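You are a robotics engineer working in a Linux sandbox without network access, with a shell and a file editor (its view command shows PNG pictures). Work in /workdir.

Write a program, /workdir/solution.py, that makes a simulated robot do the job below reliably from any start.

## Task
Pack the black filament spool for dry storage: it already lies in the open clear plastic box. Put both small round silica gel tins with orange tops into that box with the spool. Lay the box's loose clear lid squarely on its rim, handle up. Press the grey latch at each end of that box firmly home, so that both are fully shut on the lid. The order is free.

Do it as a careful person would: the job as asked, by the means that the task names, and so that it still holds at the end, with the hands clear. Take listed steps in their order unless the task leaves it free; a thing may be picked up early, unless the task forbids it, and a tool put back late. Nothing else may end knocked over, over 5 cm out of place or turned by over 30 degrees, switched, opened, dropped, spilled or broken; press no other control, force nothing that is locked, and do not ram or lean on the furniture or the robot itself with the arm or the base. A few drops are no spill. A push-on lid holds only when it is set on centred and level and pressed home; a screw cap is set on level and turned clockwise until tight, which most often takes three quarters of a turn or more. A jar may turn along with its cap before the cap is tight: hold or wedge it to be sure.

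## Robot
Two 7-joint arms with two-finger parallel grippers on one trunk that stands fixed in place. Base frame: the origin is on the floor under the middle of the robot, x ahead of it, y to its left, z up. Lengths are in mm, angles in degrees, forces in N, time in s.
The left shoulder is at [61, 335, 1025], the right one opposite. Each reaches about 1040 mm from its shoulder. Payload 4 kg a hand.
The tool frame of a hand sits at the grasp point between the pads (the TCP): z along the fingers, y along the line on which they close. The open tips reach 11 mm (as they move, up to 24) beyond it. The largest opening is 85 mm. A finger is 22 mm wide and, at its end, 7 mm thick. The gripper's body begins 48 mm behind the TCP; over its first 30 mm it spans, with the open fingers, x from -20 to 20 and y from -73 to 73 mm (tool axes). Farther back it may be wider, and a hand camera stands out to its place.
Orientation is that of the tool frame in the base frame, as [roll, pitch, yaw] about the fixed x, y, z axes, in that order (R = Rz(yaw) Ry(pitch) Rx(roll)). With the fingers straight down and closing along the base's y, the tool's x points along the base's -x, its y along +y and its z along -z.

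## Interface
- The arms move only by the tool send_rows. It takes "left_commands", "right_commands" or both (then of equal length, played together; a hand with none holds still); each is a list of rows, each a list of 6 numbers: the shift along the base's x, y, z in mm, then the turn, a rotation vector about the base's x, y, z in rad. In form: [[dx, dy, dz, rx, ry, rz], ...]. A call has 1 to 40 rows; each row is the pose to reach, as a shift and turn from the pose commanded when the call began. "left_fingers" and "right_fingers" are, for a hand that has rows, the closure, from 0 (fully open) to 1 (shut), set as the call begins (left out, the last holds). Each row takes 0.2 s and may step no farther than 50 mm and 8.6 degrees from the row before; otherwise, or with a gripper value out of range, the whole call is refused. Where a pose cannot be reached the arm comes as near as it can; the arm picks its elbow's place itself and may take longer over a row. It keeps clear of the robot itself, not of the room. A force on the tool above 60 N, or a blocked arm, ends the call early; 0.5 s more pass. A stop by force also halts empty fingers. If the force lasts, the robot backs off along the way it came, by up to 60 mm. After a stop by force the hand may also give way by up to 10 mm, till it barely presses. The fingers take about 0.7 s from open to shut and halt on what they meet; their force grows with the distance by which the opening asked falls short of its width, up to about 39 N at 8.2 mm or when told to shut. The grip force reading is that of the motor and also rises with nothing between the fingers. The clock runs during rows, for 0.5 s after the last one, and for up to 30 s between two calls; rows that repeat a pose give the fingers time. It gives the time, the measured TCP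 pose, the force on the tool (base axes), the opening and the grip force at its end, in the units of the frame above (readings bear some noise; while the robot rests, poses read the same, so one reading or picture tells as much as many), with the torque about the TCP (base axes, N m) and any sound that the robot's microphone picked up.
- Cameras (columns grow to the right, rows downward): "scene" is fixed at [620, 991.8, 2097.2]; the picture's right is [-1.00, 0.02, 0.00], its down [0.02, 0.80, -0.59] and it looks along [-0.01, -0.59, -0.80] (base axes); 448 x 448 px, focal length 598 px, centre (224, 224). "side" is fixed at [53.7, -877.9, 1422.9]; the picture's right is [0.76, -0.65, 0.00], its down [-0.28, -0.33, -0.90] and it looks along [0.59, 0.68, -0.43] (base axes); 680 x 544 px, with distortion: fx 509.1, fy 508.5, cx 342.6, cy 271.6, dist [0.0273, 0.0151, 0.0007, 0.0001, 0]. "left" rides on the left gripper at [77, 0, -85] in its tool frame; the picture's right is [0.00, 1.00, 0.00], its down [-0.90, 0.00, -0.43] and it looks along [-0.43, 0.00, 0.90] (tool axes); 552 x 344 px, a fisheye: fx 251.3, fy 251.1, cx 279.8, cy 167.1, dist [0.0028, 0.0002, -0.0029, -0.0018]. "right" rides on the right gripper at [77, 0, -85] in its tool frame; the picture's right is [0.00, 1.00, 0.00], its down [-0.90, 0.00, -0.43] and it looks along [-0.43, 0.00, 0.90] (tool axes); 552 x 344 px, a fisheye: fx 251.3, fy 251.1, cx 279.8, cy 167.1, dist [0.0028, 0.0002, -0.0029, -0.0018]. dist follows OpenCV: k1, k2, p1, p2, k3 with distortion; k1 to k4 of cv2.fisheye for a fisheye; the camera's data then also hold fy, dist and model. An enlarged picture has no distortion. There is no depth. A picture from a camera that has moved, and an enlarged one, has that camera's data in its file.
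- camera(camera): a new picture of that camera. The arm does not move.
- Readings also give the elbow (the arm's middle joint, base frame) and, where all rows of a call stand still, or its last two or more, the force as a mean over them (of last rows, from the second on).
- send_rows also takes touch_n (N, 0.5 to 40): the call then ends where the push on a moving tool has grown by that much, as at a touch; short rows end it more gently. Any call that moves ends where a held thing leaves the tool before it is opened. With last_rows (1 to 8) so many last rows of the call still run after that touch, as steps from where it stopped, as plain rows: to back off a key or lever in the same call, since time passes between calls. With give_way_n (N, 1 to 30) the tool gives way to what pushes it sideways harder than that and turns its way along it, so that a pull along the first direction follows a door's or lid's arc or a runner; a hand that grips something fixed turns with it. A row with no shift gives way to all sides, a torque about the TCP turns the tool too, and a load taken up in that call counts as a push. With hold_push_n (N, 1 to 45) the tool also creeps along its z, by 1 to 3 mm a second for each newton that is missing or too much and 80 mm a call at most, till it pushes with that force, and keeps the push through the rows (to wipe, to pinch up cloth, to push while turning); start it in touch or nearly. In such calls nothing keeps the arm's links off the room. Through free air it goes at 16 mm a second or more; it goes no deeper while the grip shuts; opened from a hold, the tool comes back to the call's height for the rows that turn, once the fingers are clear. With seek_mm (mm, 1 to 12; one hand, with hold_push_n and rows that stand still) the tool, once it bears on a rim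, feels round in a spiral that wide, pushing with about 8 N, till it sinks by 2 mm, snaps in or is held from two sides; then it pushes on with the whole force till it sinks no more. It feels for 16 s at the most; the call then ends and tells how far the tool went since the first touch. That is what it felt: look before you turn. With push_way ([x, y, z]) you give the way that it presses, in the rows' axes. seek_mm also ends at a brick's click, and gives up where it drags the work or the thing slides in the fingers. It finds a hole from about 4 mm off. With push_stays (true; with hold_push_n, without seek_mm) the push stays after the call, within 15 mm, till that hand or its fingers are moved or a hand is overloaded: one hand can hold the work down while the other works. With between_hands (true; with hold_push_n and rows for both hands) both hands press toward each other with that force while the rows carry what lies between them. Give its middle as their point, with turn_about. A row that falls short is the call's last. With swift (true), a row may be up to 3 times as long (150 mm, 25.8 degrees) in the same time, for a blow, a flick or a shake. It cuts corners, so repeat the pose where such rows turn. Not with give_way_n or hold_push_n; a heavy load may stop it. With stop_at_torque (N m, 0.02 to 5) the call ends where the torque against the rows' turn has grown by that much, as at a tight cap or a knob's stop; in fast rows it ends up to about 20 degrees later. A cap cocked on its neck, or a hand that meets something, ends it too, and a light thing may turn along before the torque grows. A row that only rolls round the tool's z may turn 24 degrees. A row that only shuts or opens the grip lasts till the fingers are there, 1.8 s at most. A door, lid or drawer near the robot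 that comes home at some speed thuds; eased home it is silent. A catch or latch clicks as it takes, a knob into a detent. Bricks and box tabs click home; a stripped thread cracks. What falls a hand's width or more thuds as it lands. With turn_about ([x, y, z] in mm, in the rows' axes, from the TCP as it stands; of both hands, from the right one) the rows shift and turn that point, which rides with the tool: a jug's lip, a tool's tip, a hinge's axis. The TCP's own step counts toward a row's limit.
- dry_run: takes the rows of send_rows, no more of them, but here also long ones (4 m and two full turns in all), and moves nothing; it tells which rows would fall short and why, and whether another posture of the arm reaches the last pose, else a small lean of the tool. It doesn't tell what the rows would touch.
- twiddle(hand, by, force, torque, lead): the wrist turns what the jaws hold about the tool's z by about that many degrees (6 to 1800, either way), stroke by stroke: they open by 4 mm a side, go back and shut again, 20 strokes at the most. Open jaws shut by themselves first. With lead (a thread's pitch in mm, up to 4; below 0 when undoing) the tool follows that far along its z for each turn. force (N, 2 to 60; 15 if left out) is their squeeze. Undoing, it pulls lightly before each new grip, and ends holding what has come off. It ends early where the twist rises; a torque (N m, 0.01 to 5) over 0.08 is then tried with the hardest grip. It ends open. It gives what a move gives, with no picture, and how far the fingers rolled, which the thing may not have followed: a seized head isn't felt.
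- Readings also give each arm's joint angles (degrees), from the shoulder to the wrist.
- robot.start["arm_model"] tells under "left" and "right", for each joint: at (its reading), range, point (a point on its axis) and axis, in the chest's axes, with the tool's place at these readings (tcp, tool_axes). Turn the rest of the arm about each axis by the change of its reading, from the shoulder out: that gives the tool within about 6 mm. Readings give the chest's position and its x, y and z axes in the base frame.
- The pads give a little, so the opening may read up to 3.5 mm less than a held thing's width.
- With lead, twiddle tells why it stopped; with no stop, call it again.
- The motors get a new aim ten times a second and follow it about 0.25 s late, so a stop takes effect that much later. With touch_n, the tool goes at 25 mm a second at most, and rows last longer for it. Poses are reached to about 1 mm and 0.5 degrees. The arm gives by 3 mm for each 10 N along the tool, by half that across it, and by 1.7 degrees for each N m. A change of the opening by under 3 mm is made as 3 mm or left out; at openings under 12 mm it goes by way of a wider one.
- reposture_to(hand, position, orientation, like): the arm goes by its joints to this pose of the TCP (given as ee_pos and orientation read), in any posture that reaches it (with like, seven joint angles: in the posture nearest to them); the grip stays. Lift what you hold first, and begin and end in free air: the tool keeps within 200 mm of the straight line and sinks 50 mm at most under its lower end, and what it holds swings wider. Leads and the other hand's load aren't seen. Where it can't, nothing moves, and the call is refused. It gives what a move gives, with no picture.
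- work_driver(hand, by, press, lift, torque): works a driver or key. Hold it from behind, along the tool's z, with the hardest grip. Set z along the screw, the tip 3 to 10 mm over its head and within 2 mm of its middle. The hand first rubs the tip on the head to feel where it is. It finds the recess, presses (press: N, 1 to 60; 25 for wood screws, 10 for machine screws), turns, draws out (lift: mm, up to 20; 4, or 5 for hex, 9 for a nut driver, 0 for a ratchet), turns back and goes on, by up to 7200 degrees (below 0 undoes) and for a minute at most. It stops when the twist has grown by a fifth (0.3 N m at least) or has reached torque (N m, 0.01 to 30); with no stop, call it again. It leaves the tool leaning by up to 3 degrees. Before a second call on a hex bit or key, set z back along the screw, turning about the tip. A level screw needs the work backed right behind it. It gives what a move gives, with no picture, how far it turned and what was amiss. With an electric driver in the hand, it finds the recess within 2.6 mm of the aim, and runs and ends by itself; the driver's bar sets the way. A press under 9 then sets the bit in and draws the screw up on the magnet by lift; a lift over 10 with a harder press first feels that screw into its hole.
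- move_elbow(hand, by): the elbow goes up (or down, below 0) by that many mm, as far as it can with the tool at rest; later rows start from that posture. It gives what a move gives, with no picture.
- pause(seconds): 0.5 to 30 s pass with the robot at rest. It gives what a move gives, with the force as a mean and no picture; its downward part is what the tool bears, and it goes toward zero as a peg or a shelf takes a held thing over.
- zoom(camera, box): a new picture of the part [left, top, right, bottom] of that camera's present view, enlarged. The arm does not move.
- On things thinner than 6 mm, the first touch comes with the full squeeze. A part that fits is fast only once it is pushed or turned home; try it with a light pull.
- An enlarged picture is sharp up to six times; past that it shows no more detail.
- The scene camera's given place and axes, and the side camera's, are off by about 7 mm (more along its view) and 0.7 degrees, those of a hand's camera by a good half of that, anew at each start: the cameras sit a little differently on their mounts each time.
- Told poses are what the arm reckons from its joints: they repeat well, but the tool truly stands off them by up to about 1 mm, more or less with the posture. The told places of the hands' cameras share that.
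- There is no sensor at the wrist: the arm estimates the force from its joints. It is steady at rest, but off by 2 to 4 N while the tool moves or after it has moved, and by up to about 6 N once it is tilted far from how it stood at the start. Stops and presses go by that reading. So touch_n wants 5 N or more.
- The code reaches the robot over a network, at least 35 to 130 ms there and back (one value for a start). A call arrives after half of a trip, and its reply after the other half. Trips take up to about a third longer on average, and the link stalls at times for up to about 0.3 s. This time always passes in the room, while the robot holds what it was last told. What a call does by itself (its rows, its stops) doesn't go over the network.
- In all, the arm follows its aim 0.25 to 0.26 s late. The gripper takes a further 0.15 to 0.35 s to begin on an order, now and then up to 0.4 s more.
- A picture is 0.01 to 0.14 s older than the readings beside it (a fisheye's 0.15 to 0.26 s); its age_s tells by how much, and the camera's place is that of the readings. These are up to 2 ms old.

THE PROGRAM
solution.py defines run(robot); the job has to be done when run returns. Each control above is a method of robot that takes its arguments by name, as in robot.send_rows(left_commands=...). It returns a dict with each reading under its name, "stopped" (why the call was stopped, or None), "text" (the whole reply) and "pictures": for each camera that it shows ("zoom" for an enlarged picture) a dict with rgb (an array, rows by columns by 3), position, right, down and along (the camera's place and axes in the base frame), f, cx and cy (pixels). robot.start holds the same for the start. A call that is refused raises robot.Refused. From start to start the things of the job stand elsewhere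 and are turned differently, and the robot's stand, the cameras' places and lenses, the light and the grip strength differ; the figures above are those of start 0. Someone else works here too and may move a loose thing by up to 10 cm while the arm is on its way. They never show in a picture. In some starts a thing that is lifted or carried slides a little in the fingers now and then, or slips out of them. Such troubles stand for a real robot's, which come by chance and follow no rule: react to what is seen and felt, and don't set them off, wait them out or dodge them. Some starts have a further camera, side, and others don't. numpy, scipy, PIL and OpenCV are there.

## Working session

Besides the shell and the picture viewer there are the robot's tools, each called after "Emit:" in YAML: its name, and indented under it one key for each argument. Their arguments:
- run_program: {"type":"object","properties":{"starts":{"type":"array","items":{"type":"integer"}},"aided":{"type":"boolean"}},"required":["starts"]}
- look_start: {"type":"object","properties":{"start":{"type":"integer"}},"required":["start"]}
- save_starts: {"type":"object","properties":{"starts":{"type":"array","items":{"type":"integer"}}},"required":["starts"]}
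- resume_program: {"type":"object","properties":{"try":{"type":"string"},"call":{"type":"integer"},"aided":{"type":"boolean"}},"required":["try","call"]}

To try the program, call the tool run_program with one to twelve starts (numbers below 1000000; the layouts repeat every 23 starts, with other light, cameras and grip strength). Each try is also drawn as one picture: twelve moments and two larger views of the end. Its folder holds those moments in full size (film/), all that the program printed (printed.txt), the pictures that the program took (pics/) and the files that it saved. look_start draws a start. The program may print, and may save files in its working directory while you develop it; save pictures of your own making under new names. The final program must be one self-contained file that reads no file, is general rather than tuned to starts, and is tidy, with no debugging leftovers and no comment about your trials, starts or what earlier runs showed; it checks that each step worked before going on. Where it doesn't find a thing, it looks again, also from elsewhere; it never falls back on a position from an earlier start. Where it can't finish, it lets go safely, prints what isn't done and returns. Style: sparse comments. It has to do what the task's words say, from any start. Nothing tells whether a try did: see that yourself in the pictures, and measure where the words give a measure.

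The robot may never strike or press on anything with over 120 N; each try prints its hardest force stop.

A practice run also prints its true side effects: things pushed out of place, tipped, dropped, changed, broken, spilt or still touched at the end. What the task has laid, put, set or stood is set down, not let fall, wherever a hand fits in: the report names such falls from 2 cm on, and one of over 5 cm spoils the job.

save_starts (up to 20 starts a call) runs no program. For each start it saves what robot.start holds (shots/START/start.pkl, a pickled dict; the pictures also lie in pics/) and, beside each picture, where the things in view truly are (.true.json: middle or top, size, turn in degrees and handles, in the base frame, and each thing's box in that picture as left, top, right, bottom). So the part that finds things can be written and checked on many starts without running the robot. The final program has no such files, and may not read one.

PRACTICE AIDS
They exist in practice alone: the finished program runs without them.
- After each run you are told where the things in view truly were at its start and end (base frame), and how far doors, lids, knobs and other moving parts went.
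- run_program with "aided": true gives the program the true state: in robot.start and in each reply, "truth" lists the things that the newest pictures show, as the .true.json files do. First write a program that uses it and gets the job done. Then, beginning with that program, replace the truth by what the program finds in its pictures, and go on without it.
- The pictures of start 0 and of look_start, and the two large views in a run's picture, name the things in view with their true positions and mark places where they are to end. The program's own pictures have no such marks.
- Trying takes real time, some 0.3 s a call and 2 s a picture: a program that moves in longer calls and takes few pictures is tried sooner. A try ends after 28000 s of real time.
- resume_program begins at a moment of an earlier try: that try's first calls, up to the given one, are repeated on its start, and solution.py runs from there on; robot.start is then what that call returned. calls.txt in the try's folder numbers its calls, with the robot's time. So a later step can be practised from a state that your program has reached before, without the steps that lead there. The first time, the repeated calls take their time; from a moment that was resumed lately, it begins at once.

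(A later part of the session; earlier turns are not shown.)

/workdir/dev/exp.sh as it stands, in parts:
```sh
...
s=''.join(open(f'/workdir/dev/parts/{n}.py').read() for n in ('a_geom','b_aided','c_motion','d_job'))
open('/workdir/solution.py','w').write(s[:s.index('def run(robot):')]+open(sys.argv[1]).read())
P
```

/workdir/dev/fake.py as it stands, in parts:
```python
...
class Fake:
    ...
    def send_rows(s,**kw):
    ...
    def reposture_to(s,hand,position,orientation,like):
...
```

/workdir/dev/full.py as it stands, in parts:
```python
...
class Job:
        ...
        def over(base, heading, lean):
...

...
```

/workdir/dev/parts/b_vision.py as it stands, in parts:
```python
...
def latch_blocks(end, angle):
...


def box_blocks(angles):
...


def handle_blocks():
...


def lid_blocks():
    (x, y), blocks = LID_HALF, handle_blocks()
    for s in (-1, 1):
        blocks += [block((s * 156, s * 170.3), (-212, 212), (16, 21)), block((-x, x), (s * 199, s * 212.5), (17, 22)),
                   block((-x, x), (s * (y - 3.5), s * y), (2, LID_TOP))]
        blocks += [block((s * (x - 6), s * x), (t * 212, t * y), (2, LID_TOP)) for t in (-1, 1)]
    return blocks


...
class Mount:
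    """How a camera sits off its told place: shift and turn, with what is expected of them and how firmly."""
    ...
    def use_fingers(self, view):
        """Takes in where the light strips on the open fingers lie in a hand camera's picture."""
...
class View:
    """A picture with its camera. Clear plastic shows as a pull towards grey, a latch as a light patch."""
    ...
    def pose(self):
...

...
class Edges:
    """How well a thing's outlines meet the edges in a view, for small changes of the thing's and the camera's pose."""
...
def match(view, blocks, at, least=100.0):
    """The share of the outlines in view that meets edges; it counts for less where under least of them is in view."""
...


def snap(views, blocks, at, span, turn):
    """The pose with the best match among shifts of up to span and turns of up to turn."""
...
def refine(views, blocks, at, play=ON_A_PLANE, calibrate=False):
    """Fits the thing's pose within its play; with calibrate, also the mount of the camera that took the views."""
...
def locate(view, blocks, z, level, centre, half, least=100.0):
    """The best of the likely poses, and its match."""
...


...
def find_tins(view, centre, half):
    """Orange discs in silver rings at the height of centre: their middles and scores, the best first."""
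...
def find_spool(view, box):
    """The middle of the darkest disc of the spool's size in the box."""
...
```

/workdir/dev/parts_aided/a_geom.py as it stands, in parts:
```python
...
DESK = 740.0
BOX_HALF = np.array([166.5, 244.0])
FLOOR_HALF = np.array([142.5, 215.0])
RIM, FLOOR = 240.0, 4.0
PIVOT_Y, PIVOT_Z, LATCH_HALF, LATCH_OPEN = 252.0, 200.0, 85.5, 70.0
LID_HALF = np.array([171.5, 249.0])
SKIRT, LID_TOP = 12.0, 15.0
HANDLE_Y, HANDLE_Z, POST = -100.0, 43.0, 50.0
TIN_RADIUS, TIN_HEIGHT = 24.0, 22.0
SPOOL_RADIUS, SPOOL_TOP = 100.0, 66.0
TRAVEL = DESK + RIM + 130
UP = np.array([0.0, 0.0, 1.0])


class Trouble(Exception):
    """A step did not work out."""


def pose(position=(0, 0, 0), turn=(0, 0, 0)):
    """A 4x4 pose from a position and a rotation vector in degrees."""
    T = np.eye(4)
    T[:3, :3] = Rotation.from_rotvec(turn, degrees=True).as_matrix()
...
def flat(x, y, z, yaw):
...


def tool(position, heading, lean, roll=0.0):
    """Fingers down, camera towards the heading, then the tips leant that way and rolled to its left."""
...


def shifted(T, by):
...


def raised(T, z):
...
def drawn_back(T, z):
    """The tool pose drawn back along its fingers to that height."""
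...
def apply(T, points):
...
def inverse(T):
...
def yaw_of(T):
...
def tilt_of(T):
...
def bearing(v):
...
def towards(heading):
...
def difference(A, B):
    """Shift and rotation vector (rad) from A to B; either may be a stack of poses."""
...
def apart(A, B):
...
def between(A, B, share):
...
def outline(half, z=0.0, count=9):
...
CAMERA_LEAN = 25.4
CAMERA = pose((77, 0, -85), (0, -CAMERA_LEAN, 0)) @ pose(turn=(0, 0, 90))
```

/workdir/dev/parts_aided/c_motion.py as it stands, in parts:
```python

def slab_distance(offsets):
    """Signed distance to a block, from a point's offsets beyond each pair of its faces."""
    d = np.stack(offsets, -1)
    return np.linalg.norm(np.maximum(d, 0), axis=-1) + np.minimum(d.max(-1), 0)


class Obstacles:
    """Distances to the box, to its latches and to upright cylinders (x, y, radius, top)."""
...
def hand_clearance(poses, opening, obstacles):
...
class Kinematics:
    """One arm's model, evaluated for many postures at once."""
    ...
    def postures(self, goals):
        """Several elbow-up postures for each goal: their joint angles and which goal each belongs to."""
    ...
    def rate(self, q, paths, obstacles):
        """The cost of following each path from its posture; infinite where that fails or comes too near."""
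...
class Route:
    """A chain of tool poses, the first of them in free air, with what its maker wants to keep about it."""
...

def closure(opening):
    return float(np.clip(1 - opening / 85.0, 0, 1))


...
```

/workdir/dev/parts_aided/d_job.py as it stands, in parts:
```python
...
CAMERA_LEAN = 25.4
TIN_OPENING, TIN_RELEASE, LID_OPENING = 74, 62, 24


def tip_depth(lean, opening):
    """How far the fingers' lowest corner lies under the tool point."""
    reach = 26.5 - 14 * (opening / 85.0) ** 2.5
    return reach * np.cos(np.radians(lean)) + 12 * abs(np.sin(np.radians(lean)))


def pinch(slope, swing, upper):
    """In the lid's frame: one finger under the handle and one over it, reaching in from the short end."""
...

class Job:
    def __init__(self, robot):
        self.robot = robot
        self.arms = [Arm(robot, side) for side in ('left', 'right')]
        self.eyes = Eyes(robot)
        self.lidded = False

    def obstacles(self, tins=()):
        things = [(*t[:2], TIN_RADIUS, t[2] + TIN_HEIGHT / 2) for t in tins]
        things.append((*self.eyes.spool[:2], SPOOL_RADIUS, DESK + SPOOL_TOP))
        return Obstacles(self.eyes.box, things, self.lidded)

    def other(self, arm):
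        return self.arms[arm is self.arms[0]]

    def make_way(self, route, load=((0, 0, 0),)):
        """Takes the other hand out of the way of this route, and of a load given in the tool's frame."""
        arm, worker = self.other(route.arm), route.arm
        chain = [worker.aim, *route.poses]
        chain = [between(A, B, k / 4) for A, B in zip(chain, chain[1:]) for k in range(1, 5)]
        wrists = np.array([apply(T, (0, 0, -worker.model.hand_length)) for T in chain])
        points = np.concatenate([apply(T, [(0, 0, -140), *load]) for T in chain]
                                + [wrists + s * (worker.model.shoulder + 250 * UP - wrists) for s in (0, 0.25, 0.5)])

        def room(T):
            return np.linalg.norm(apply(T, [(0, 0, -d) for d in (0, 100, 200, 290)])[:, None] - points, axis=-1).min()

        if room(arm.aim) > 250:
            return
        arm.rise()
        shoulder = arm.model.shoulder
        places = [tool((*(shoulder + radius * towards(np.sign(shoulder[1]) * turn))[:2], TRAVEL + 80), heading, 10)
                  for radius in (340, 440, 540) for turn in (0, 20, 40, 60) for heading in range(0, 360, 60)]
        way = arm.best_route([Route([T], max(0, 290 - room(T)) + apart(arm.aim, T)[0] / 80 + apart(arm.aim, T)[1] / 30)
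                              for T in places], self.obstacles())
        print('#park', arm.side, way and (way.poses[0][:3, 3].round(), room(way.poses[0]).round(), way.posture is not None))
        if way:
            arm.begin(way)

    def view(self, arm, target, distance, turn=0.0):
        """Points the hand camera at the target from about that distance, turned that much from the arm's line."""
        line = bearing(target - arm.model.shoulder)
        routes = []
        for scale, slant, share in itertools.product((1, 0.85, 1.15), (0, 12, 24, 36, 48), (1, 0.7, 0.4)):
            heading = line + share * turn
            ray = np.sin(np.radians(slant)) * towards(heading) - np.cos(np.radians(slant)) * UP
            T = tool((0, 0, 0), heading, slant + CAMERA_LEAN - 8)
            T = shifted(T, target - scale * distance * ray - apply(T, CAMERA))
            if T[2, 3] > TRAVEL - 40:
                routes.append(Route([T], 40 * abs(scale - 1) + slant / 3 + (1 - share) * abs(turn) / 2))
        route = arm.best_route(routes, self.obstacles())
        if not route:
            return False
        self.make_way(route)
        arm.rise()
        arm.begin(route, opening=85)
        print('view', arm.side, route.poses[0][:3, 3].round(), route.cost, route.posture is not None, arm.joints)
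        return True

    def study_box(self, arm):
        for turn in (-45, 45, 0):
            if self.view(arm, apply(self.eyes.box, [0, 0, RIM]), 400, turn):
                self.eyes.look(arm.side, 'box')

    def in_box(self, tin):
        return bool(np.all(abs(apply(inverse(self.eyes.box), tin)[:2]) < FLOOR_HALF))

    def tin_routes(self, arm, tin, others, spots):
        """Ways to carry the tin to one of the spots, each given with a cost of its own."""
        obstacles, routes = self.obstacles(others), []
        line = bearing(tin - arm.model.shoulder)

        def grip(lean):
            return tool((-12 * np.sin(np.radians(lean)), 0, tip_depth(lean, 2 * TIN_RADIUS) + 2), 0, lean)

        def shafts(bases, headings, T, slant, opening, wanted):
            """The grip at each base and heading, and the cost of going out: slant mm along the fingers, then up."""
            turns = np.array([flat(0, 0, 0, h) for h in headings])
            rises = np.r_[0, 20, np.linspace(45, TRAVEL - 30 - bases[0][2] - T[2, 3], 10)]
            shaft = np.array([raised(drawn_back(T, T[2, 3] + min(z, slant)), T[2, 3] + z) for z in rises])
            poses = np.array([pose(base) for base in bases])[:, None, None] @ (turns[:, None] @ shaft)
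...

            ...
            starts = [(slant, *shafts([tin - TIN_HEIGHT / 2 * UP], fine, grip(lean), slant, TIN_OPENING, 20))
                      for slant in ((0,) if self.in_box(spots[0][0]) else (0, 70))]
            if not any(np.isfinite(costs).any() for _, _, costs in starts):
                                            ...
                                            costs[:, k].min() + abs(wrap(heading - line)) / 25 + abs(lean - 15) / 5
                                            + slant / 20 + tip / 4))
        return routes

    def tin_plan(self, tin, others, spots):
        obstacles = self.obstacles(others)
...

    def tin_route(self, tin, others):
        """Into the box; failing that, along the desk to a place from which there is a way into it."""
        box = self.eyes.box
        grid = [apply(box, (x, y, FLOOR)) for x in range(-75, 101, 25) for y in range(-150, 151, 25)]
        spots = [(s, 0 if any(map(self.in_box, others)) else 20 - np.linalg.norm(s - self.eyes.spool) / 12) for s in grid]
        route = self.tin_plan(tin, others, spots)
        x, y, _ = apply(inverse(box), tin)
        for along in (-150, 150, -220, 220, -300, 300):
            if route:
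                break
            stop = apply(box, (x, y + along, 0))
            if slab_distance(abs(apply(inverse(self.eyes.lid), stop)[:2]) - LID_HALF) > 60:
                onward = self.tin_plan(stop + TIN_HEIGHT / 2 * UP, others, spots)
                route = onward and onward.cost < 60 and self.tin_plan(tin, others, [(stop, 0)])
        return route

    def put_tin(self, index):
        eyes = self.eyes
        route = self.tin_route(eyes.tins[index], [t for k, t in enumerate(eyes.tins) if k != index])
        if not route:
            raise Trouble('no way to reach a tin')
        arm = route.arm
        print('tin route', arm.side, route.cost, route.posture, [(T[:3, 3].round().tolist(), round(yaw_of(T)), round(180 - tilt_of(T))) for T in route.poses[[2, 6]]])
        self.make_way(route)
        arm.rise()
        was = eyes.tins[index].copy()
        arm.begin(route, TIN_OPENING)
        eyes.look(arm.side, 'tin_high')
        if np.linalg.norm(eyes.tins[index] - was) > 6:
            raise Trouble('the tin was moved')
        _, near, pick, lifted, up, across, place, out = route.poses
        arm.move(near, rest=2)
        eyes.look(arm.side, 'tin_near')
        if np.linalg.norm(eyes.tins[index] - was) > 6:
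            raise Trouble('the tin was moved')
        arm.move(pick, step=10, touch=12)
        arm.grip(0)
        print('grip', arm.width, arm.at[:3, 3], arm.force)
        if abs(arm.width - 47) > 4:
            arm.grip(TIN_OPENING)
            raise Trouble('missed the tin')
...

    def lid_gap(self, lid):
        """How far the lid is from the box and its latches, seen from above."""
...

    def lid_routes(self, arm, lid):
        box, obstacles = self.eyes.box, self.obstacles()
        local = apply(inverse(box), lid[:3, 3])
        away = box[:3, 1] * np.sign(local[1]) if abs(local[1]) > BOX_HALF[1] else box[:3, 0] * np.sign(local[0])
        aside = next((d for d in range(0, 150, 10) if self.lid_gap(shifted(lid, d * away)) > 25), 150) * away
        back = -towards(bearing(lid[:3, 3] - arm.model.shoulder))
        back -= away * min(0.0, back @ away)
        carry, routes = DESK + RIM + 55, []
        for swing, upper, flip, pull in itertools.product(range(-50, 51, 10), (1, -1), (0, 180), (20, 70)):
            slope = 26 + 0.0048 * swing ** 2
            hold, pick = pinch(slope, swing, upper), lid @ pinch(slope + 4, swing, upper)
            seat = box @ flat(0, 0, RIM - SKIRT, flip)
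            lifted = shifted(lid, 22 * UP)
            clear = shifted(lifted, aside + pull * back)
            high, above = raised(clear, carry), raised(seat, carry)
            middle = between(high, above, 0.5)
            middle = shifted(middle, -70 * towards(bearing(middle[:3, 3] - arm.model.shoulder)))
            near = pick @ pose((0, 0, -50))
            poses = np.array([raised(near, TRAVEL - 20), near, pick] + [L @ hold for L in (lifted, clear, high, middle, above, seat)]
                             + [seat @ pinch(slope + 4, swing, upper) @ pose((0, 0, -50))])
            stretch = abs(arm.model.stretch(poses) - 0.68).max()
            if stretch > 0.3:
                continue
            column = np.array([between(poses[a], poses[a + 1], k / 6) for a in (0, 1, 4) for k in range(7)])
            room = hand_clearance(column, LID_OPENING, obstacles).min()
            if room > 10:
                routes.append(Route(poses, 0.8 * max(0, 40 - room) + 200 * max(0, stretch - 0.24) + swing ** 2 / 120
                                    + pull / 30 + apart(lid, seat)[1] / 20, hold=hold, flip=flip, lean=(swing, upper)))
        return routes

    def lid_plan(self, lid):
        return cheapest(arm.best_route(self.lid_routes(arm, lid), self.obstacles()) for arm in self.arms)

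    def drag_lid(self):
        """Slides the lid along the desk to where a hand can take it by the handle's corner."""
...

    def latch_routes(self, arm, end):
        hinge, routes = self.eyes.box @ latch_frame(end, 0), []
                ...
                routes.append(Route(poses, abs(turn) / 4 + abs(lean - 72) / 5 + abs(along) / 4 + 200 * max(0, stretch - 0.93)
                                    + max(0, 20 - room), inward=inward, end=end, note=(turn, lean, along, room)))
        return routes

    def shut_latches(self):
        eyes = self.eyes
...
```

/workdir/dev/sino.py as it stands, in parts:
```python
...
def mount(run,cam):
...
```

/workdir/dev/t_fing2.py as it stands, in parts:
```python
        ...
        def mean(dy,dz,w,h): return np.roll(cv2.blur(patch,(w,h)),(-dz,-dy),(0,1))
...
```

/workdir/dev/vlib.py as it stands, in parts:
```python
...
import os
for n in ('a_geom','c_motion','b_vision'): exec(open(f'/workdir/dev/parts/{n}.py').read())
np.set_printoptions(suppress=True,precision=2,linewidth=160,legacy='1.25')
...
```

```bash
cd /workdir/dev; cat > parts/b_eyes.py <<'E'


def facing(at, direction):
    """The pose, turned half round if its x points against that direction."""
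    return at if at[:2, 0] @ direction[:2] >= 0 else at @ flat(0, 0, 0, 180)


def offset(A, B):
    """How far apart two poses of the box or the lid are at their worst corner, whichever way round they lie."""
    corners = outline(LID_HALF, count=2)
    return np.linalg.norm((apply(A, corners) - apply(facing(B, A[:3, 0]), corners))[:, :2], axis=1).max()


class Eyes:
    """Takes pictures and keeps what they have shown of the box, the spool, the tins and the lid."""

    def __init__(self, robot):
        self.robot = robot
        self.mounts = {name: Mount(3, 0.3) if name in SIDES else Mount(7, 0.7) for name in robot.start['pictures']}
        self.fixed = sorted(name for name in self.mounts if name not in SIDES)
        self.calibrated = set()
        self.box = self.box_in_scene = self.spool = self.lid = None
        self.tins, self.angles = [], {-1: LATCH_OPEN, 1: LATCH_OPEN}

    def look(self, camera):
        reply = self.robot.camera(camera=camera)
        view = View(reply['pictures'][camera], self.mounts[camera], reply.get(camera + '_width'))
        if camera in SIDES and camera not in self.calibrated and reply[camera + '_width'] > 84:
            view.mount.use_fingers(view)
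        LOOKS.add(camera, reply)  # DEBUG
        return view

    def latches(self):
        return [b for end in (-1, 1) for b in latch_blocks(end, self.angles[end])]

    def sight_box(self, view, centre, half):
        box, score = locate(view, box_blocks(self.angles), DESK, DESK + RIM, centre, half)
        note('box seen', score and box, score)  # DEBUG
        return (facing(box, box[:3, 3]), score) if score > 0 else (None, 0.0)

    def box_guesses(self):
        if self.box is not None:
            yield self.box
        for camera in self.fixed:
            box, score = self.sight_box(self.look(camera), (650, 100), 550)
            if score > 0.3:
                self.box_in_scene = box if camera == 'scene' else self.box_in_scene
                yield box
        for heading in (0, 30, -30, 60, -60):
            yield flat(*(750 * towards(heading))[:2], DESK, heading)

    def fit_box(self, views, camera):
        """Fits the box, its latches and, the first time, that camera's mount. Tells whether every view agrees."""
        for end in (-1, 1):
            self.angles[end] = max(range(0, 91, 10), key=lambda angle: 0.1 * (angle == LATCH_OPEN) + np.mean(
                [match(view, latch_blocks(end, angle), self.box, 20) for view in views]))
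        blocks, before = box_blocks(self.angles), views[0].mount.offset
        self.box = refine(views, blocks, snap(views, blocks, self.box, 9, 1.6))
        self.box = refine(views, blocks, self.box, calibrate=len(views) > 2)
        note('box fit', camera, self.box, [match(view, blocks, self.box) for view in views], self.angles)  # DEBUG
        if min(match(view, blocks, self.box) for view in views) < 0.42:
            views[0].mount.offset = before
            return False
        if len(views) > 2:
            self.calibrated.add(camera)
        self.spool = find_spool(views[0], self.box)
        return True

    def follow_box(self):
        """Checks from the scene camera whether the box has been moved; if so, gives that motion."""
        if self.box_in_scene is None:
            return None
        view, latches, was = self.look('scene'), self.latches(), self.box_in_scene
        stayed = match(view, latches, refine([view], latches, was))
        now, score = locate(view, latches, DESK, DESK + PIVOT_Z + 20, was[:3, 3], 130)
        note('follow', stayed, score, score and offset(was, now))  # DEBUG
        if score < max(0.4, stayed + 0.15) or offset(was, now) < 10:
            return None
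        self.box_in_scene = facing(now, was[:3, 0])
        motion = self.box @ inverse(was) @ self.box_in_scene @ inverse(self.box)
        self.box, self.spool = motion @ self.box, apply(motion, self.spool)
        return motion

    def in_box(self, point):
        return bool(np.all(abs(apply(inverse(self.box), point)[:2]) < FLOOR_HALF + 10))

    def sight_tins(self, view, centre, half, least=0.2):
        found = find_tins(view, np.array([*centre[:2], DESK + TIN_HEIGHT]), half)
        note('tins', [(top[:2], score) for top, score in found])  # DEBUG
        return [(top - TIN_HEIGHT / 2 * UP, score) for top, score in found if score >= least]

    def add_tins(self, view, centre, half):
        """Keeps the two clearest tins of those known and those in the view."""
        found, self.tins = sorted(self.tins + self.sight_tins(view, centre, half), key=lambda t: -t[1]), []
        for tin, score in found:
            if len(self.tins) < 2 and all(np.linalg.norm(tin - other) > 35 for other, _ in self.tins):
                self.tins.append((tin, score))

    def tin_guesses(self):
        for camera in self.fixed:
            yield from (tin for tin, _ in self.sight_tins(self.look(camera), self.box[:3, 3], 750, 0.1)[:3])
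        for x, y in ((0, 130), (0, -130), (-200, 300), (-200, 0), (-200, -300), (0, 450), (0, -450)):
            yield apply(self.box, (x, y, TIN_HEIGHT))

    def sight_lid(self, view, centre, half, z=DESK):
        lid, score = locate(view, lid_blocks(), z, z + LID_TOP + 3, centre, half, 450)
        note('lid seen', score and lid, score)  # DEBUG
        return lid, score

    def lid_guesses(self):
        if self.lid is not None:
            yield self.lid[:3, 3]
        found = [self.sight_lid(self.look(camera), self.box[:3, 3], 650) for camera in self.fixed]
        for lid, score in sorted(found, key=lambda f: -f[1]):
            if score > 0.15:
                yield lid[:3, 3]
        for x, y in ((0, -500), (0, 500), (-150, -750), (-150, 750), (-380, 0), (380, 0)):
            yield apply(self.box, (x, y, 0))


def handle_first(views, lid):
    """The lid's pose with the handle at the end where the views show it, and how much clearer it is there."""
    def clarity(at):
        edges = [Edges(view, handle_blocks(), at, 1.0, 5) for view in views]
        return sum(abs(e.table[:, 9:12]).sum() / 3 for e in edges) / max(20, sum(e.weights.sum() for e in edges))

    turned = lid @ flat(0, 0, 0, 180)
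    lead = clarity(lid) - clarity(turned)
    return (lid, lead) if lead > 0 else (turned, -lead)
E
python3 - <<'E'
s=open('parts/b_vision.py').read()
s=s.replace("(x, y), blocks = LID_HALF, handle_blocks()","(x, y), blocks = LID_HALF, []")
open('parts/b_vision.py','w').write(s)
s=open('parts/a_geom.py').read()
s=s.replace("UP = np.array([0.0, 0.0, 1.0])\n","UP = np.array([0.0, 0.0, 1.0])\nSIDES = ('left', 'right')\n")
open('parts/a_geom.py','w').write(s)
s=open('parts/c_motion.py').read()
s=s[:s.index("def closure(")]+'''def row_poses(start, goals, step):
    """Poses, one a row, that go straight through the goals and ease off at each."""
    chain = []
    for goal in goals:
        length, angle = apart(start, goal)
        count = int(max(length / step, angle / min(7.0, step / 5)) * 1.2) + 1
        shares = np.arange(1, count + 1) / count
        chain += [between(start, goal, s - 0.2 * np.sin(2 * np.pi * s) / (2 * np.pi)) for s in shares]
        start = goal
    return chain


def play(robot, chains, **extras):
    """Sends each arm along its chain of poses, all at the same time. Gives the reply."""
    rows = {arm.side + '_commands': [np.r_[difference(arm.aim, T)].tolist() for T in chain] for arm, chain in chains.items()}
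    try:
        reply = robot.send_rows(**rows, **extras)
    except robot.Refused as refusal:
        raise Trouble(f'a move was refused: {refusal}')
    for arm, chain in chains.items():
        arm.read(reply)
        short = reply['stopped'] or apart(arm.at, chain[-1])[0] > 20
        arm.aim = arm.at if short else chain[-1]
        arm.trail += chain[:np.argmin([sum(apart(arm.aim, T)) for T in chain]) + 1]
    return reply


class Arm:
    def __init__(self, robot, side):
        self.robot, self.side = robot, side
        self.model = Kinematics(robot.start, side)
        self.read(robot.start)
        self.aim, self.trail, self.load, self.barred = self.at, [], None, []

    def read(self, reply):
        self.at = pose(reply[self.side + '_ee_pos'])
        self.at[:3, :3] = Rotation.from_euler('xyz', reply[self.side + '_orientation'], degrees=True).as_matrix()
        self.joints = np.array(reply[self.side + '_joint angles'], float)
        self.width = reply[self.side + '_width']
        self.force = np.array(reply.get(self.side + '_mean force') or reply[self.side + '_ft_force'], float)

    def follow(self, chain, opening=None, touch=None):
        extras = {} if touch is None else {'touch_n': touch}
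        if opening is not None:
            extras[self.side + '_fingers'] = 1 - opening / 85.0
        for first in range(0, len(chain), 40):
            part = chain[first:first + 40]
            stopped = play(self.robot, {self: part}, **extras)['stopped']
            if stopped and touch and 'left the tool' not in stopped:
                return
            if stopped:
                raise Trouble(f'the {self.side} arm stopped: {stopped}')
            if apart(self.at, part[-1])[0] > 20:
                self.barred.append(part[-1])
                raise Trouble(f'the {self.side} arm fell short of its goal')

    def move(self, *goals, step=40.0, rest=0, opening=None, touch=None):
        """Goes straight through the goals, step mm a row; with touch, only until it meets that force."""
        chain = row_poses(self.aim, goals, step)
        self.follow(chain + (chain or [self.aim])[-1:] * rest, opening, touch)

    def grasp(self, width, opening):
        """Shuts the fingers on a thing of about that width; they open again if it isn't there."""
        self.move(rest=6, opening=0)
        note('grasp', self.width, self.at, self.force)  # DEBUG
        if abs(self.width - width) > 4:
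            self.move(rest=6, opening=opening)
            raise Trouble(f'the {self.side} hand missed its grip')
        self.load = (len(self.trail), self.width, opening)

    def release(self, opening):
        self.move(rest=6, opening=opening)
        self.trail, self.load = [], None

    def retrace(self, mark):
        trail, self.trail = self.trail[mark:], self.trail[:mark]
        chain = [T for T, before in zip(trail[::-1], [self.aim, *trail[::-1]]) if sum(apart(before, T)) > 0.5]
        self.follow(row_poses(self.aim, chain[:1], 10) + chain[1:])
        del self.trail[mark:]

    def withdraw(self):
        """Puts back what the hand still holds, and leaves by the way it came."""
        load, self.load = self.load, None
        try:
            if load:
                mark, width, opening = load
                self.move(rest=4)
                if abs(self.width - width) < 3:
                    self.retrace(mark - 1)
                else:
                    self.trail = []
                self.move(rest=6, opening=opening)
            self.retrace(0)
            self.rise()
        except Trouble as trouble:
            print(f'While backing off, {trouble}.')
        self.trail = []

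    def rise(self):
        """Goes up to travelling height, and towards the shoulder as far as the arm's length asks."""
        if self.aim[2, 3] < TRAVEL - 5:
            goal = raised(self.aim, TRAVEL)
            back = towards(bearing(self.model.shoulder - goal[:3, 3]))
            goals = [shifted(goal, d * back) for d in range(0, 300, 20)]
            self.move(next((T for T in goals if self.model.stretch(T) < 0.97), goal))

    def best_route(self, routes, obstacles):
        """The cheapest route that the arm can follow, from its present posture or from a new one."""
        routes = [r for r in routes if abs(self.model.stretch(r.poses) - 0.67).max() < 0.318]
        for route, T in itertools.product(routes, self.barred):
            length, angle = apart(route.poses, T)
            route.cost += 60 * np.any((length < 40) & (angle < 25))
        routes, best = sorted(routes, key=lambda r: r.cost), Route([], np.inf)
        for first in range(0, min(len(routes), 120), 24):
            batch = routes[first:first + 24]
            if best.cost < batch[0].cost + 25:
                break
            paths, base = np.array([[self.aim, *r.poses] for r in batch]), np.array([r.cost for r in batch])
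            costs = base + self.model.rate(np.tile(self.joints, (len(batch), 1)), paths, obstacles)
            options = [(costs.min(), costs.argmin(), None)]
            q, owner = self.model.postures(paths[:, 1]) if costs.min() > base[0] + 8 else ([], [])
            if len(q):
                paths[:, 0] = paths[:, 1]
                costs = base[owner] + self.model.rate(q, paths[owner], obstacles) + 5 + 0.02 * abs(q - self.joints).max(1)
                options.append((costs.min(), owner[costs.argmin()], q[costs.argmin()]))
            for cost, index, posture in options:
                if cost < best.cost:
                    best = Route(**{**batch[index].__dict__, 'cost': cost, 'posture': posture, 'arm': self})
        return best if np.isfinite(best.cost) else None

    def begin(self, route, opening=None):
        """Goes to the first pose of a route, from where its trail starts."""
        T = route.poses[0]
        self.rise()
        try:
            if route.posture is not None:
                self.reposture(T, route.posture)
            self.move(T, rest=3, opening=opening)
        finally:
            self.trail = [self.aim]

    def reposture(self, T, joints):
        try:
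            reply = self.robot.reposture_to(
                hand=self.side, position=T[:3, 3].tolist(), like=joints.tolist(),
                orientation=Rotation.from_matrix(T[:3, :3]).as_euler('xyz', degrees=True).tolist())
            self.read(reply)
            stopped = reply['stopped']
            self.aim = self.at if stopped else T
        except self.robot.Refused as refusal:
            stopped = refusal
        if stopped:
            self.barred.append(T)
            raise Trouble(f'the {self.side} arm could not change its posture: {stopped}')
'''
open('parts/c_motion.py','w').write(s)
E
python3 - <<'E'
s=open('/workdir/dev/parts_aided/d_job.py').read()
def cut(a,b): return s[s.index(a):s.index(b)]
head='''

TIN_OPENING, TIN_RELEASE, LID_OPENING = 74, 62, 24


'''+cut('def tip_depth','class Job')
job='''class Job:
    def __init__(self, robot):
        self.robot = robot
        self.arms = [Arm(robot, side) for side in SIDES]
        self.eyes = Eyes(robot)
        self.lidded = False

    def obstacles(self, tins=()):
        things = [(*t[:2], TIN_RADIUS, t[2] + TIN_HEIGHT / 2) for t in tins]
        if self.eyes.spool is not None:
            things.append((*self.eyes.spool[:2], SPOOL_RADIUS, DESK + SPOOL_TOP))
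        return Obstacles(self.eyes.box, things, self.lidded)

    def nearest(self, point):
        return min(self.arms, key=lambda arm: np.linalg.norm(point - arm.model.shoulder))

    def begin(self, route, opening, load=((0, 0, 0),)):
        """Takes the other hand out of the way of the route and of a load, given in the tool's frame, then starts on it."""
        worker, arm = route.arm, self.arms[route.arm is self.arms[0]]
        chain = [worker.aim, *route.poses]
        chain = [between(A, B, k / 4) for A, B in zip(chain, chain[1:]) for k in range(1, 5)]
        wrists = np.array([apply(T, (0, 0, -worker.model.hand_length)) for T in chain])
        points = np.concatenate([apply(T, [(0, 0, -140), *load]) for T in chain]
                                + [wrists + s * (worker.model.shoulder + 250 * UP - wrists) for s in (0, 0.25, 0.5)])

        def room(T):
            return np.linalg.norm(apply(T, [(0, 0, -d) for d in (0, 100, 200, 290)])[:, None] - points, axis=-1).min()

        if room(arm.aim) < 250:
            shoulder = arm.model.shoulder
            places = [tool((*(shoulder + radius * towards(np.sign(shoulder[1]) * turn))[:2], TRAVEL + 80), heading, 10)
                      for radius in (340, 440, 540) for turn in (0, 20, 40, 60) for heading in range(0, 360, 60)]
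            way = arm.best_route([Route([T], max(0, 290 - room(T)) + apart(arm.aim, T)[0] / 80 + apart(arm.aim, T)[1] / 30)
                                  for T in places], self.obstacles())
            note('park', arm.side, way and (way.poses[0], room(way.poses[0]), way.posture))  # DEBUG
            if way:
                arm.begin(way)
        worker.begin(route, opening)

    def views(self, arm, target, distance, turns=(0,)):
        """Pictures of the target from about that distance, one for each turn from the arm's line that can be reached."""
        line, views = bearing(target - arm.model.shoulder), []
        for turn in turns:
            routes = []
            for scale, slant, share in itertools.product((1, 0.85, 1.15), (0, 12, 24, 36, 48), (1, 0.7, 0.4)):
                heading = line + share * turn
                ray = np.sin(np.radians(slant)) * towards(heading) - np.cos(np.radians(slant)) * UP
                T = tool((0, 0, 0), heading, slant + CAMERA_LEAN - 8)
                T = shifted(T, target - scale * distance * ray - apply(T, CAMERA[:3, 3]))
                if T[2, 3] > TRAVEL - 40:
                    routes.append(Route([T], 40 * abs(scale - 1) + slant / 3 + (1 - share) * abs(turn) / 2))
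            route = arm.best_route(routes, self.obstacles())
            note('view', arm.side, target, turn, route and (route.poses[0], route.cost, route.posture))  # DEBUG
            if route:
                self.begin(route, 85)
                views.append(self.eyes.look(arm.side))
        return views

    def study_box(self, arm=None):
        """Finds the open box and measures it with a hand's camera. Gives the pictures."""
        eyes = self.eyes
        for eyes.box in eyes.box_guesses():
            viewer = arm or self.nearest(eyes.box[:3, 3])
            views = self.views(viewer, apply(eyes.box, RIM * UP), 400)
            box, score = eyes.sight_box(views[0], eyes.box[:3, 3], 220) if views else (None, 0.0)
            if score > 0.42:
                eyes.box = box
                if viewer.side not in eyes.calibrated:
                    views += self.views(viewer, apply(box, RIM * UP), 400, (-45, 45))
                if eyes.fit_box(views, viewer.side):
                    return views
        eyes.box = None
        raise Trouble('the box was not found')

    def survey_tins(self):
        """The tins that can be found, inside the box and outside it."""
        eyes, seen = self.eyes, []
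        eyes.tins = []
        for view in self.study_box():
            eyes.add_tins(view, eyes.box[:3, 3], 650)
        guesses = eyes.tin_guesses()
        while len(eyes.tins) < 2 and (guess := next(guesses, None)) is not None:
            if all(np.linalg.norm(guess - place) > 45 for place in seen + [tin for tin, _ in eyes.tins]):
                seen.append(guess)
                for view in self.views(self.nearest(guess), guess, 480):
                    eyes.add_tins(view, guess, 300)
        return [tin for tin, _ in eyes.tins]

'''
tin=cut('    def tin_routes','    def tin_plan').replace('self.in_box','self.eyes.in_box').replace("+ slant / 20 + tip / 4))","+ slant / 20 + tip / 4 + 40 * (arm is not self.nearest(tin))))")
tin+=cut('    def tin_plan','    def tin_route(')+'''    def tin_route(self, tin, others):
        """Into the box; failing that, along the desk to a place from which there is a way into it."""
        eyes = self.eyes
        grid = [apply(eyes.box, (x, y, FLOOR)) for x in range(-75, 101, 25) for y in range(-150, 151, 25)]
        spots = [(s, 0 if any(map(eyes.in_box, others)) else 20 - np.linalg.norm(s - eyes.spool) / 12) for s in grid]
        route = self.tin_plan(tin, others, spots)
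        x, y, _ = apply(inverse(eyes.box), tin)
        for along in (-150, 150, -220, 220, -300, 300):
            if route:
                break
            stop = apply(eyes.box, (x, y + along, 0))
            if y + along > -200:
                onward = self.tin_plan(stop + TIN_HEIGHT / 2 * UP, others, spots)
                route = onward and onward.cost < 60 and self.tin_plan(tin, others, [(stop, 0)])
        return route

    def move_tin(self, route, tin):
        eyes, arm = self.eyes, route.arm
        note('tin route', arm.side, route.cost, route.posture, [(T, 180 - tilt_of(T)) for T in route.poses[[2, 6]]])  # DEBUG
        self.begin(route, TIN_OPENING)
        if eyes.follow_box() is not None:
            raise Trouble('the box was moved')
        _, near, *ends, across, place, out = route.poses
        arm.move(near, rest=3)
        shifts = [seen - tin for seen, _ in eyes.sight_tins(eyes.look(arm.side), tin, 60, 0.15)]
        if not shifts or np.linalg.norm(shifts[0]) > 12:
            raise Trouble('the tin is not where it was seen')
        pick, lifted, up = (shifted(T, shifts[0]) for T in ends)
        arm.move(shifted(near, shifts[0]), pick, step=10, touch=12)
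        if arm.at[2, 3] > pick[2, 3] + 5:
            raise Trouble('the fingers met something on their way to the tin')
        arm.grasp(2 * TIN_RADIUS - 1, TIN_OPENING)
        arm.move(lifted, step=8)
        arm.move(up, across, step=30, rest=2)
        motion = eyes.follow_box() if eyes.in_box(place[:3, 3]) else None
        if motion is not None:
            across, place, out = motion @ np.array([across, place, out])
        arm.move(across, drawn_back(place, min(across[2, 3], place[2, 3] + 25)), step=30)
        arm.move(shifted(place, -UP), step=5, touch=8)
        note('placed', arm.width, arm.at[:3, 3] - place[:3, 3], arm.force)  # DEBUG
        if arm.at[2, 3] > place[2, 3] + 15:
            raise Trouble('something is in the way of the tin')
        arm.release(TIN_RELEASE)
        arm.move(drawn_back(place, place[2, 3] + 90), out, step=30)

    def pack_tins(self):
        """Moves a tin that is still outside. Tells whether both were seen in the box."""
        tins = self.survey_tins()
        outside = [k for k, tin in enumerate(tins) if not self.eyes.in_box(tin)]
        for k in sorted(outside, key=lambda k: -abs(apply(inverse(self.eyes.box), tins[k])[1])):
            route = self.tin_route(tins[k], tins[:k] + tins[k + 1:])
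            if route:
                self.move_tin(route, tins[k])
                return False
        if outside or len(tins) < 2:
            raise Impasse('a tin is out of reach' if outside else 'a tin was not found')
        return True

'''
lid='''    def find_lid(self):
        """Finds the lid on the desk and measures it from above, with the hand that is to take it."""
        eyes = self.eyes
        for guess in eyes.lid_guesses():
            arm = self.nearest(guess)
            if arm.side not in eyes.calibrated:
                self.study_box(arm)
            views = self.views(arm, guess, 480)
            lid, score = eyes.sight_lid(views[0], guess, 250) if views else (None, 0.0)
            if score < 0.3:
                continue
            views += self.views(arm, lid[:3, 3], 480, (30,))
            lid = refine(views, lid_blocks(), snap(views, lid_blocks(), lid, 9, 1.6))
            lid, lead = handle_first(views, lid)
            note('lid fit', lid, [match(view, lid_blocks(), lid, 450) for view in views], lead)  # DEBUG
            if min(match(view, lid_blocks(), lid, 450) for view in views) > 0.28 and lead > 0.08:
                eyes.lid = lid
                return lid
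        eyes.lid = None
        raise Impasse('the lid was not found')

'''+cut('    def lid_gap','    def lid_routes')+'''    def lid_routes(self, arm, lid):
        box, obstacles = self.eyes.box, self.obstacles()
        local = apply(inverse(box), lid[:3, 3])
        away = box[:3, 1] * np.sign(local[1]) if abs(local[1]) > BOX_HALF[1] else box[:3, 0] * np.sign(local[0])
        aside = next((d for d in range(0, 150, 10) if self.lid_gap(shifted(lid, d * away)) > 25), 150) * away
        back = -towards(bearing(lid[:3, 3] - arm.model.shoulder))
        back -= away * min(0.0, back @ away)
        carry, routes = DESK + RIM + 55, []
        for swing, upper, flip, pull in itertools.product(range(-50, 51, 10), (1, -1), (0, 180), (20, 70)):
            slope = 26 + 0.0048 * swing ** 2
            hold, reach = pinch(slope, swing, upper), pinch(slope + 4, swing, upper)
            seat = box @ flat(0, 0, RIM - SKIRT, flip)
            lifted = shifted(lid, 22 * UP)
            clear = shifted(lifted, aside + pull * back)
            high, above = raised(clear, carry), raised(seat, carry)
            middle = between(high, above, 0.5)
            middle = shifted(middle, -70 * towards(bearing(middle[:3, 3] - arm.model.shoulder)))
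            if self.lidded:
                clear = high = middle = above = raised(seat, lifted[2, 3])
            near = lid @ reach @ BACK
            poses = np.array([raised(near, TRAVEL - 20), near, lid @ reach]
                             + [L @ hold for L in (lifted, clear, high, middle, above, seat)] + [seat @ reach @ BACK])
            stretch = abs(arm.model.stretch(poses) - 0.68).max()
            if stretch > 0.3 or self.lidded and apart(lid, seat)[1] > 90:
                continue
            column = np.array([between(poses[a], poses[a + 1], k / 6) for a in (0, 1, 4) for k in range(7)])
            room = 40 if self.lidded else hand_clearance(column, LID_OPENING, obstacles).min()
            if room > 10:
                routes.append(Route(poses, 0.8 * max(0, 40 - room) + 200 * max(0, stretch - 0.24) + swing ** 2 / 120
                                    + pull / 30 + apart(lid, seat)[1] / 20, hold=hold, reach=reach, lean=(swing, upper, flip)))
        return routes

'''+cut('    def lid_plan','    def drag_lid')+'''    def carry_lid(self, route):
        eyes, arm = self.eyes, route.arm
        note('lid route', arm.side, route.cost, route.posture, route.lean, list(route.poses))  # DEBUG
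        self.begin(route, LID_OPENING, apply(inverse(route.hold), outline(LID_HALF - 100, count=3)))
        if not self.lidded:
            view = eyes.look(arm.side)
            lid, score = eyes.sight_lid(view, eyes.lid[:3, 3], 130)
            if score > match(view, lid_blocks(), refine([view], lid_blocks(), eyes.lid), 450) + 0.05 and offset(eyes.lid, lid) > 10:
                eyes.lid = lid
                raise Trouble('the lid was moved')
        if eyes.follow_box() is not None:
            raise Trouble('the box was moved')
        _, near, pick, lifted, *carry, seat, _ = route.poses
        arm.move(near)
        arm.move(pick, step=8, touch=12, rest=1)
        if apart(arm.at, pick)[0] > 6:
            raise Trouble('the fingers met something on their way to the handle')
        arm.grasp(HANDLE_WIDTH, LID_OPENING)
        arm.move(lifted, step=5, rest=2)
        arm.move(*carry, step=20, rest=2)
        motion = eyes.follow_box()
        if motion is not None:
            seat = motion @ seat
            arm.move(motion @ arm.aim, step=15)
        seat = seat @ SPOIL()  # DEBUG
        self.seat_lid(arm, seat)
        arm.move(arm.aim @ inverse(route.hold) @ route.reach, step=5)
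        arm.release(LID_OPENING)
        self.lidded = True
        eyes.lid = arm.aim @ inverse(route.reach)
        arm.move(arm.aim @ BACK, step=15)
        arm.rise()

    def seat_lid(self, arm, seat):
        """Lowers the lid till it touches, then rubs it round on the rim till its skirt has dropped over."""
        box = self.eyes.box
        arm.move(shifted(seat, 22 * UP), step=8, rest=2)
        arm.move(shifted(seat, -2 * UP), step=4, touch=7, rest=2)
        note('touched', arm.at[:3, 3] - seat[:3, 3], arm.force)  # DEBUG
        if arm.at[2, 3] > seat[2, 3] + 19:
            raise Trouble('something is in the way of the lid')
        for radius in (8, 12):
            steps = np.arange(40)
            spiral = radius * np.minimum(1, np.minimum((steps + 1) / 10, (39 - steps) / 6))
            chain = [box @ flat(*(r * towards(k * 360 / 13))[:2], 0, r / 8 * np.sin(k * np.pi / 4)) @ inverse(box) @ arm.aim
                     for k, r in enumerate(spiral)]
            play(self.robot, {arm: chain}, hold_push_n=6, push_way=[0, 0, -1])
            arm.aim = arm.at
            note('seat', radius, arm.at[:3, 3] - seat[:3, 3], arm.width)  # DEBUG
            if arm.at[2, 3] < seat[2, 3] + 2.5:
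                break

    def lid_is_square(self):
        """Measures the lid that lies on the box against the latches."""
        eyes = self.eyes
        arm = self.nearest(apply(eyes.lid, (0, HANDLE_Y, 0)))
        views = self.views(arm, apply(eyes.box, RIM * UP), 400, (30, -30))
        if not views:
            raise Trouble('the lid cannot be looked at')
        latches, blocks = eyes.latches(), lid_blocks()
        box, score = locate(views[-1], latches, DESK, DESK + PIVOT_Z + 20, eyes.box[:3, 3], 110)
        if score > match(views[-1], latches, refine(views, latches, snap(views, latches, eyes.box, 9, 1.6))) + 0.15:
            eyes.box = facing(box, eyes.box[:3, 0])
        eyes.box = refine(views, latches, snap(views, latches, eyes.box, 9, 1.6))
        lid, score = eyes.sight_lid(views[-1], eyes.box[:3, 3], 110, DESK + RIM - SKIRT)
        if score < 0.15:
            self.lidded = False
            raise Trouble('the lid is not on the box')
        eyes.lid = refine(views, blocks, snap(views, blocks, facing(lid, eyes.lid[:3, 0]), 6, 0.8))
        note('lidded', eyes.box, [match(v, latches, eyes.box) for v in views], inverse(eyes.box) @ eyes.lid, [match(v, blocks, eyes.lid) for v in views], offset(eyes.box, eyes.lid))  # DEBUG
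        return offset(eyes.box, eyes.lid) < 8

    def lay_lid(self):
        """Lays the lid on the box, or lays it anew. Tells whether it lies square."""
        if self.lidded:
            lid = shifted(self.eyes.lid, 4 * UP)
        else:
            if self.troubled:
                self.study_box()
            lid = self.find_lid()
        route = self.lid_plan(lid)
        if not route:
            raise Impasse('the lid is out of reach')
        self.carry_lid(route)
        return self.lid_is_square()

'''
latch=cut('    def latch_routes','    def shut_latches').replace(", end=end, note=(turn, lean, along, room)))","))")+'''    def press_latches(self):
        """Swings both latches up and presses them home against each other. Tells whether both went all the way."""
        options = [[arm.best_route(self.latch_routes(arm, end), self.obstacles()) for arm, end in zip(self.arms, ends)]
                   for ends in ((1, -1), (-1, 1))]
        routes = min((o for o in options if all(o)), key=lambda o: sum(r.cost for r in o), default=None)
        if not routes:
            raise Impasse('the latches are out of reach')
        for route in routes:
            note('latch route', route.arm.side, route.cost, route.posture)  # DEBUG
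            route.arm.begin(route, 0)
        if self.eyes.follow_box() is not None:
            raise Trouble('the box was moved')
        for route in routes:
            route.arm.move(route.poses[1])
            route.arm.move(route.poses[2], step=15, rest=3)
            route.idle = route.arm.force
        for route in routes:
            route.arm.move(*route.poses[3:], step=6, rest=3, touch=12)
        for _ in range(20):
            reply = play(self.robot, {r.arm: [shifted(r.arm.aim, 2 * r.inward)] * 3 for r in routes})
            pushes = [(r.idle - r.arm.force) @ r.inward for r in routes]
            if min(pushes) > 20 or max(pushes) > 32 or reply['stopped']:
                break
        depth = sum((r.arm.at - r.poses[-1])[:3, 3] @ r.inward for r in routes)
        note('press', pushes, depth)  # DEBUG
        play(self.robot, {r.arm: [shifted(r.arm.aim, -d * r.inward) for d in (4, 10, 20, 35, 55, 70, 70)] for r in routes})
        for arm in self.arms:
            arm.trail = []
            arm.rise()
        return min(pushes) > 15 and depth > -1

    def shut_latches(self):
        if self.troubled and not self.lid_is_square() or self.jammed:
            self.jammed = False
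            if not self.lay_lid():
                return False
        self.jammed = not self.press_latches()
        return not self.jammed

    def attempt(self, step, times):
        """Repeats a step till it tells that it is done; after trouble the hands back off first."""
        self.troubled, impasses = False, 0
        for _ in range(times):
            try:
                if step():
                    return True
            except Trouble as trouble:
                print(f'{str(trouble).capitalize()}.')
                self.troubled = True
                for arm in self.arms:
                    arm.withdraw()
                impasses += isinstance(trouble, Impasse)
                if impasses == 2:
                    break
        return False


def run(robot):
    job = Job(robot)
    job.jammed = False
    if not job.attempt(job.pack_tins, 12):
        print('Not done: the tins are not both in the box.')
    if not job.attempt(job.lay_lid, 8):
        print('Not done: the lid does not lie squarely on the box, and the latches are open.')
    elif not job.attempt(job.shut_latches, 5):
        print('Not done: the latches are not both shut.')
'''
head=head.replace("TIN_OPENING, TIN_RELEASE, LID_OPENING = 74, 62, 24\n","TIN_OPENING, TIN_RELEASE, LID_OPENING, HANDLE_WIDTH = 74, 62, 24, 10\nBACK = pose((0, 0, -50))\n")
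open('/workdir/dev/parts/d_job.py','w').write(head+job+tin+lid+latch)
a=open('/workdir/dev/parts/a_geom.py').read()
a=a.replace('''    """A step did not work out."""
''','''    """A step did not work out."""


class Impasse(Trouble):
    """A step found nothing that it could do."""
''')
open('/workdir/dev/parts/a_geom.py','w').write(a)
E
cat > parts/z_debug.py <<'E'


import json, builtins, time, traceback
LOG = open('log.txt', 'w')
def fmt(v):
    if isinstance(v, np.ndarray) and v.shape == (4, 4): return '<%.1f %.1f %.1f |%.1f>' % (*v[:3, 3], yaw_of(v))
    if isinstance(v, (list, tuple, np.ndarray)): return '[' + ' '.join(map(fmt, v)) + ']'
    if isinstance(v, (float, np.floating)): return ('%.2f' if abs(v) < 3 else '%.1f' if abs(v) < 50 else '%.0f') % v
    return str(v)
def note(*a):
    builtins.print('%5.0f' % LOOKS.t, *map(fmt, a), file=LOG, flush=True)
def print(*a):
    note('PRINT', *a); builtins.print('%.0f' % LOOKS.t, *[str(x)[:130] for x in a])
class Looks:
    log = []; t = 0; calls = 0
    def add(self, camera, reply):
        import sys
        keep = [o for o in reply.get('truth', []) if o['name'].startswith(('low storage', 'silica'))]
        tag = sys._getframe(3).f_code.co_name + '.' + sys._getframe(2).f_code.co_name
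        self.log.append(dict(tag=tag, camera=camera, truth=keep, width=reply.get(camera + '_width'), mount=[float(x) for x in sys._getframe(1).f_locals['view'].mount.offset]))
        json.dump(self.log, open('looks.json', 'w'))
        note('look#%d' % (len(self.log) - 1), 'call', self.calls, tag, camera, *[(o['name'][-5:], o.get('centre') or o.get('top'), o.get('yaw', ''), o.get('now', '')) for o in keep if o['name'] != 'low storage box'])
LOOKS = Looks()
def SPOIL(): return np.eye(4)
plain_run = run
def run(robot):
    def spy(name):
        f = getattr(robot, name)
        def g(**kw):
            reply = f(**kw); LOOKS.t = reply['t']; LOOKS.calls += 1
            extra = [l for l in reply['text'].split('\n') if l.startswith('heard')]
            if extra or reply['stopped']: note('  >> call', LOOKS.calls, str(extra), str(reply['stopped'])[:80])
            return reply
        setattr(robot, name, g)
    for name in ('send_rows', 'reposture_to', 'camera'): spy(name)
    plain_run(robot)
    note('cpu', time.process_time())
E
cat > build.py <<'E'
import sys
s=''.join(open(f'/workdir/dev/parts/{n}.py').read() for n in ('a_geom','b_vision','b_eyes','c_motion','d_job'))
s=s.replace('\n\n\n\n','\n\n\n').replace('\n\ndef slab_distance','\n\n\ndef slab_distance').replace('\n\n\n\n','\n\n\n')
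if 'clean' in sys.argv: s=''.join(l for l in s.splitlines(True) if not l.rstrip().endswith('# DEBUG'))
else:
    s+=open('/workdir/dev/parts/z_debug.py').read()
    for f in sys.argv[1:]: s+=open(f).read()
open('/workdir/solution.py','w').write(s)
E
python3 build.py; cd ..; python3 -m pyflakes solution.py 2>&1 | head; wc solution.py
```

```text
python3.13: No module named pyflakes
 1361  8647 69006 solution.py
```

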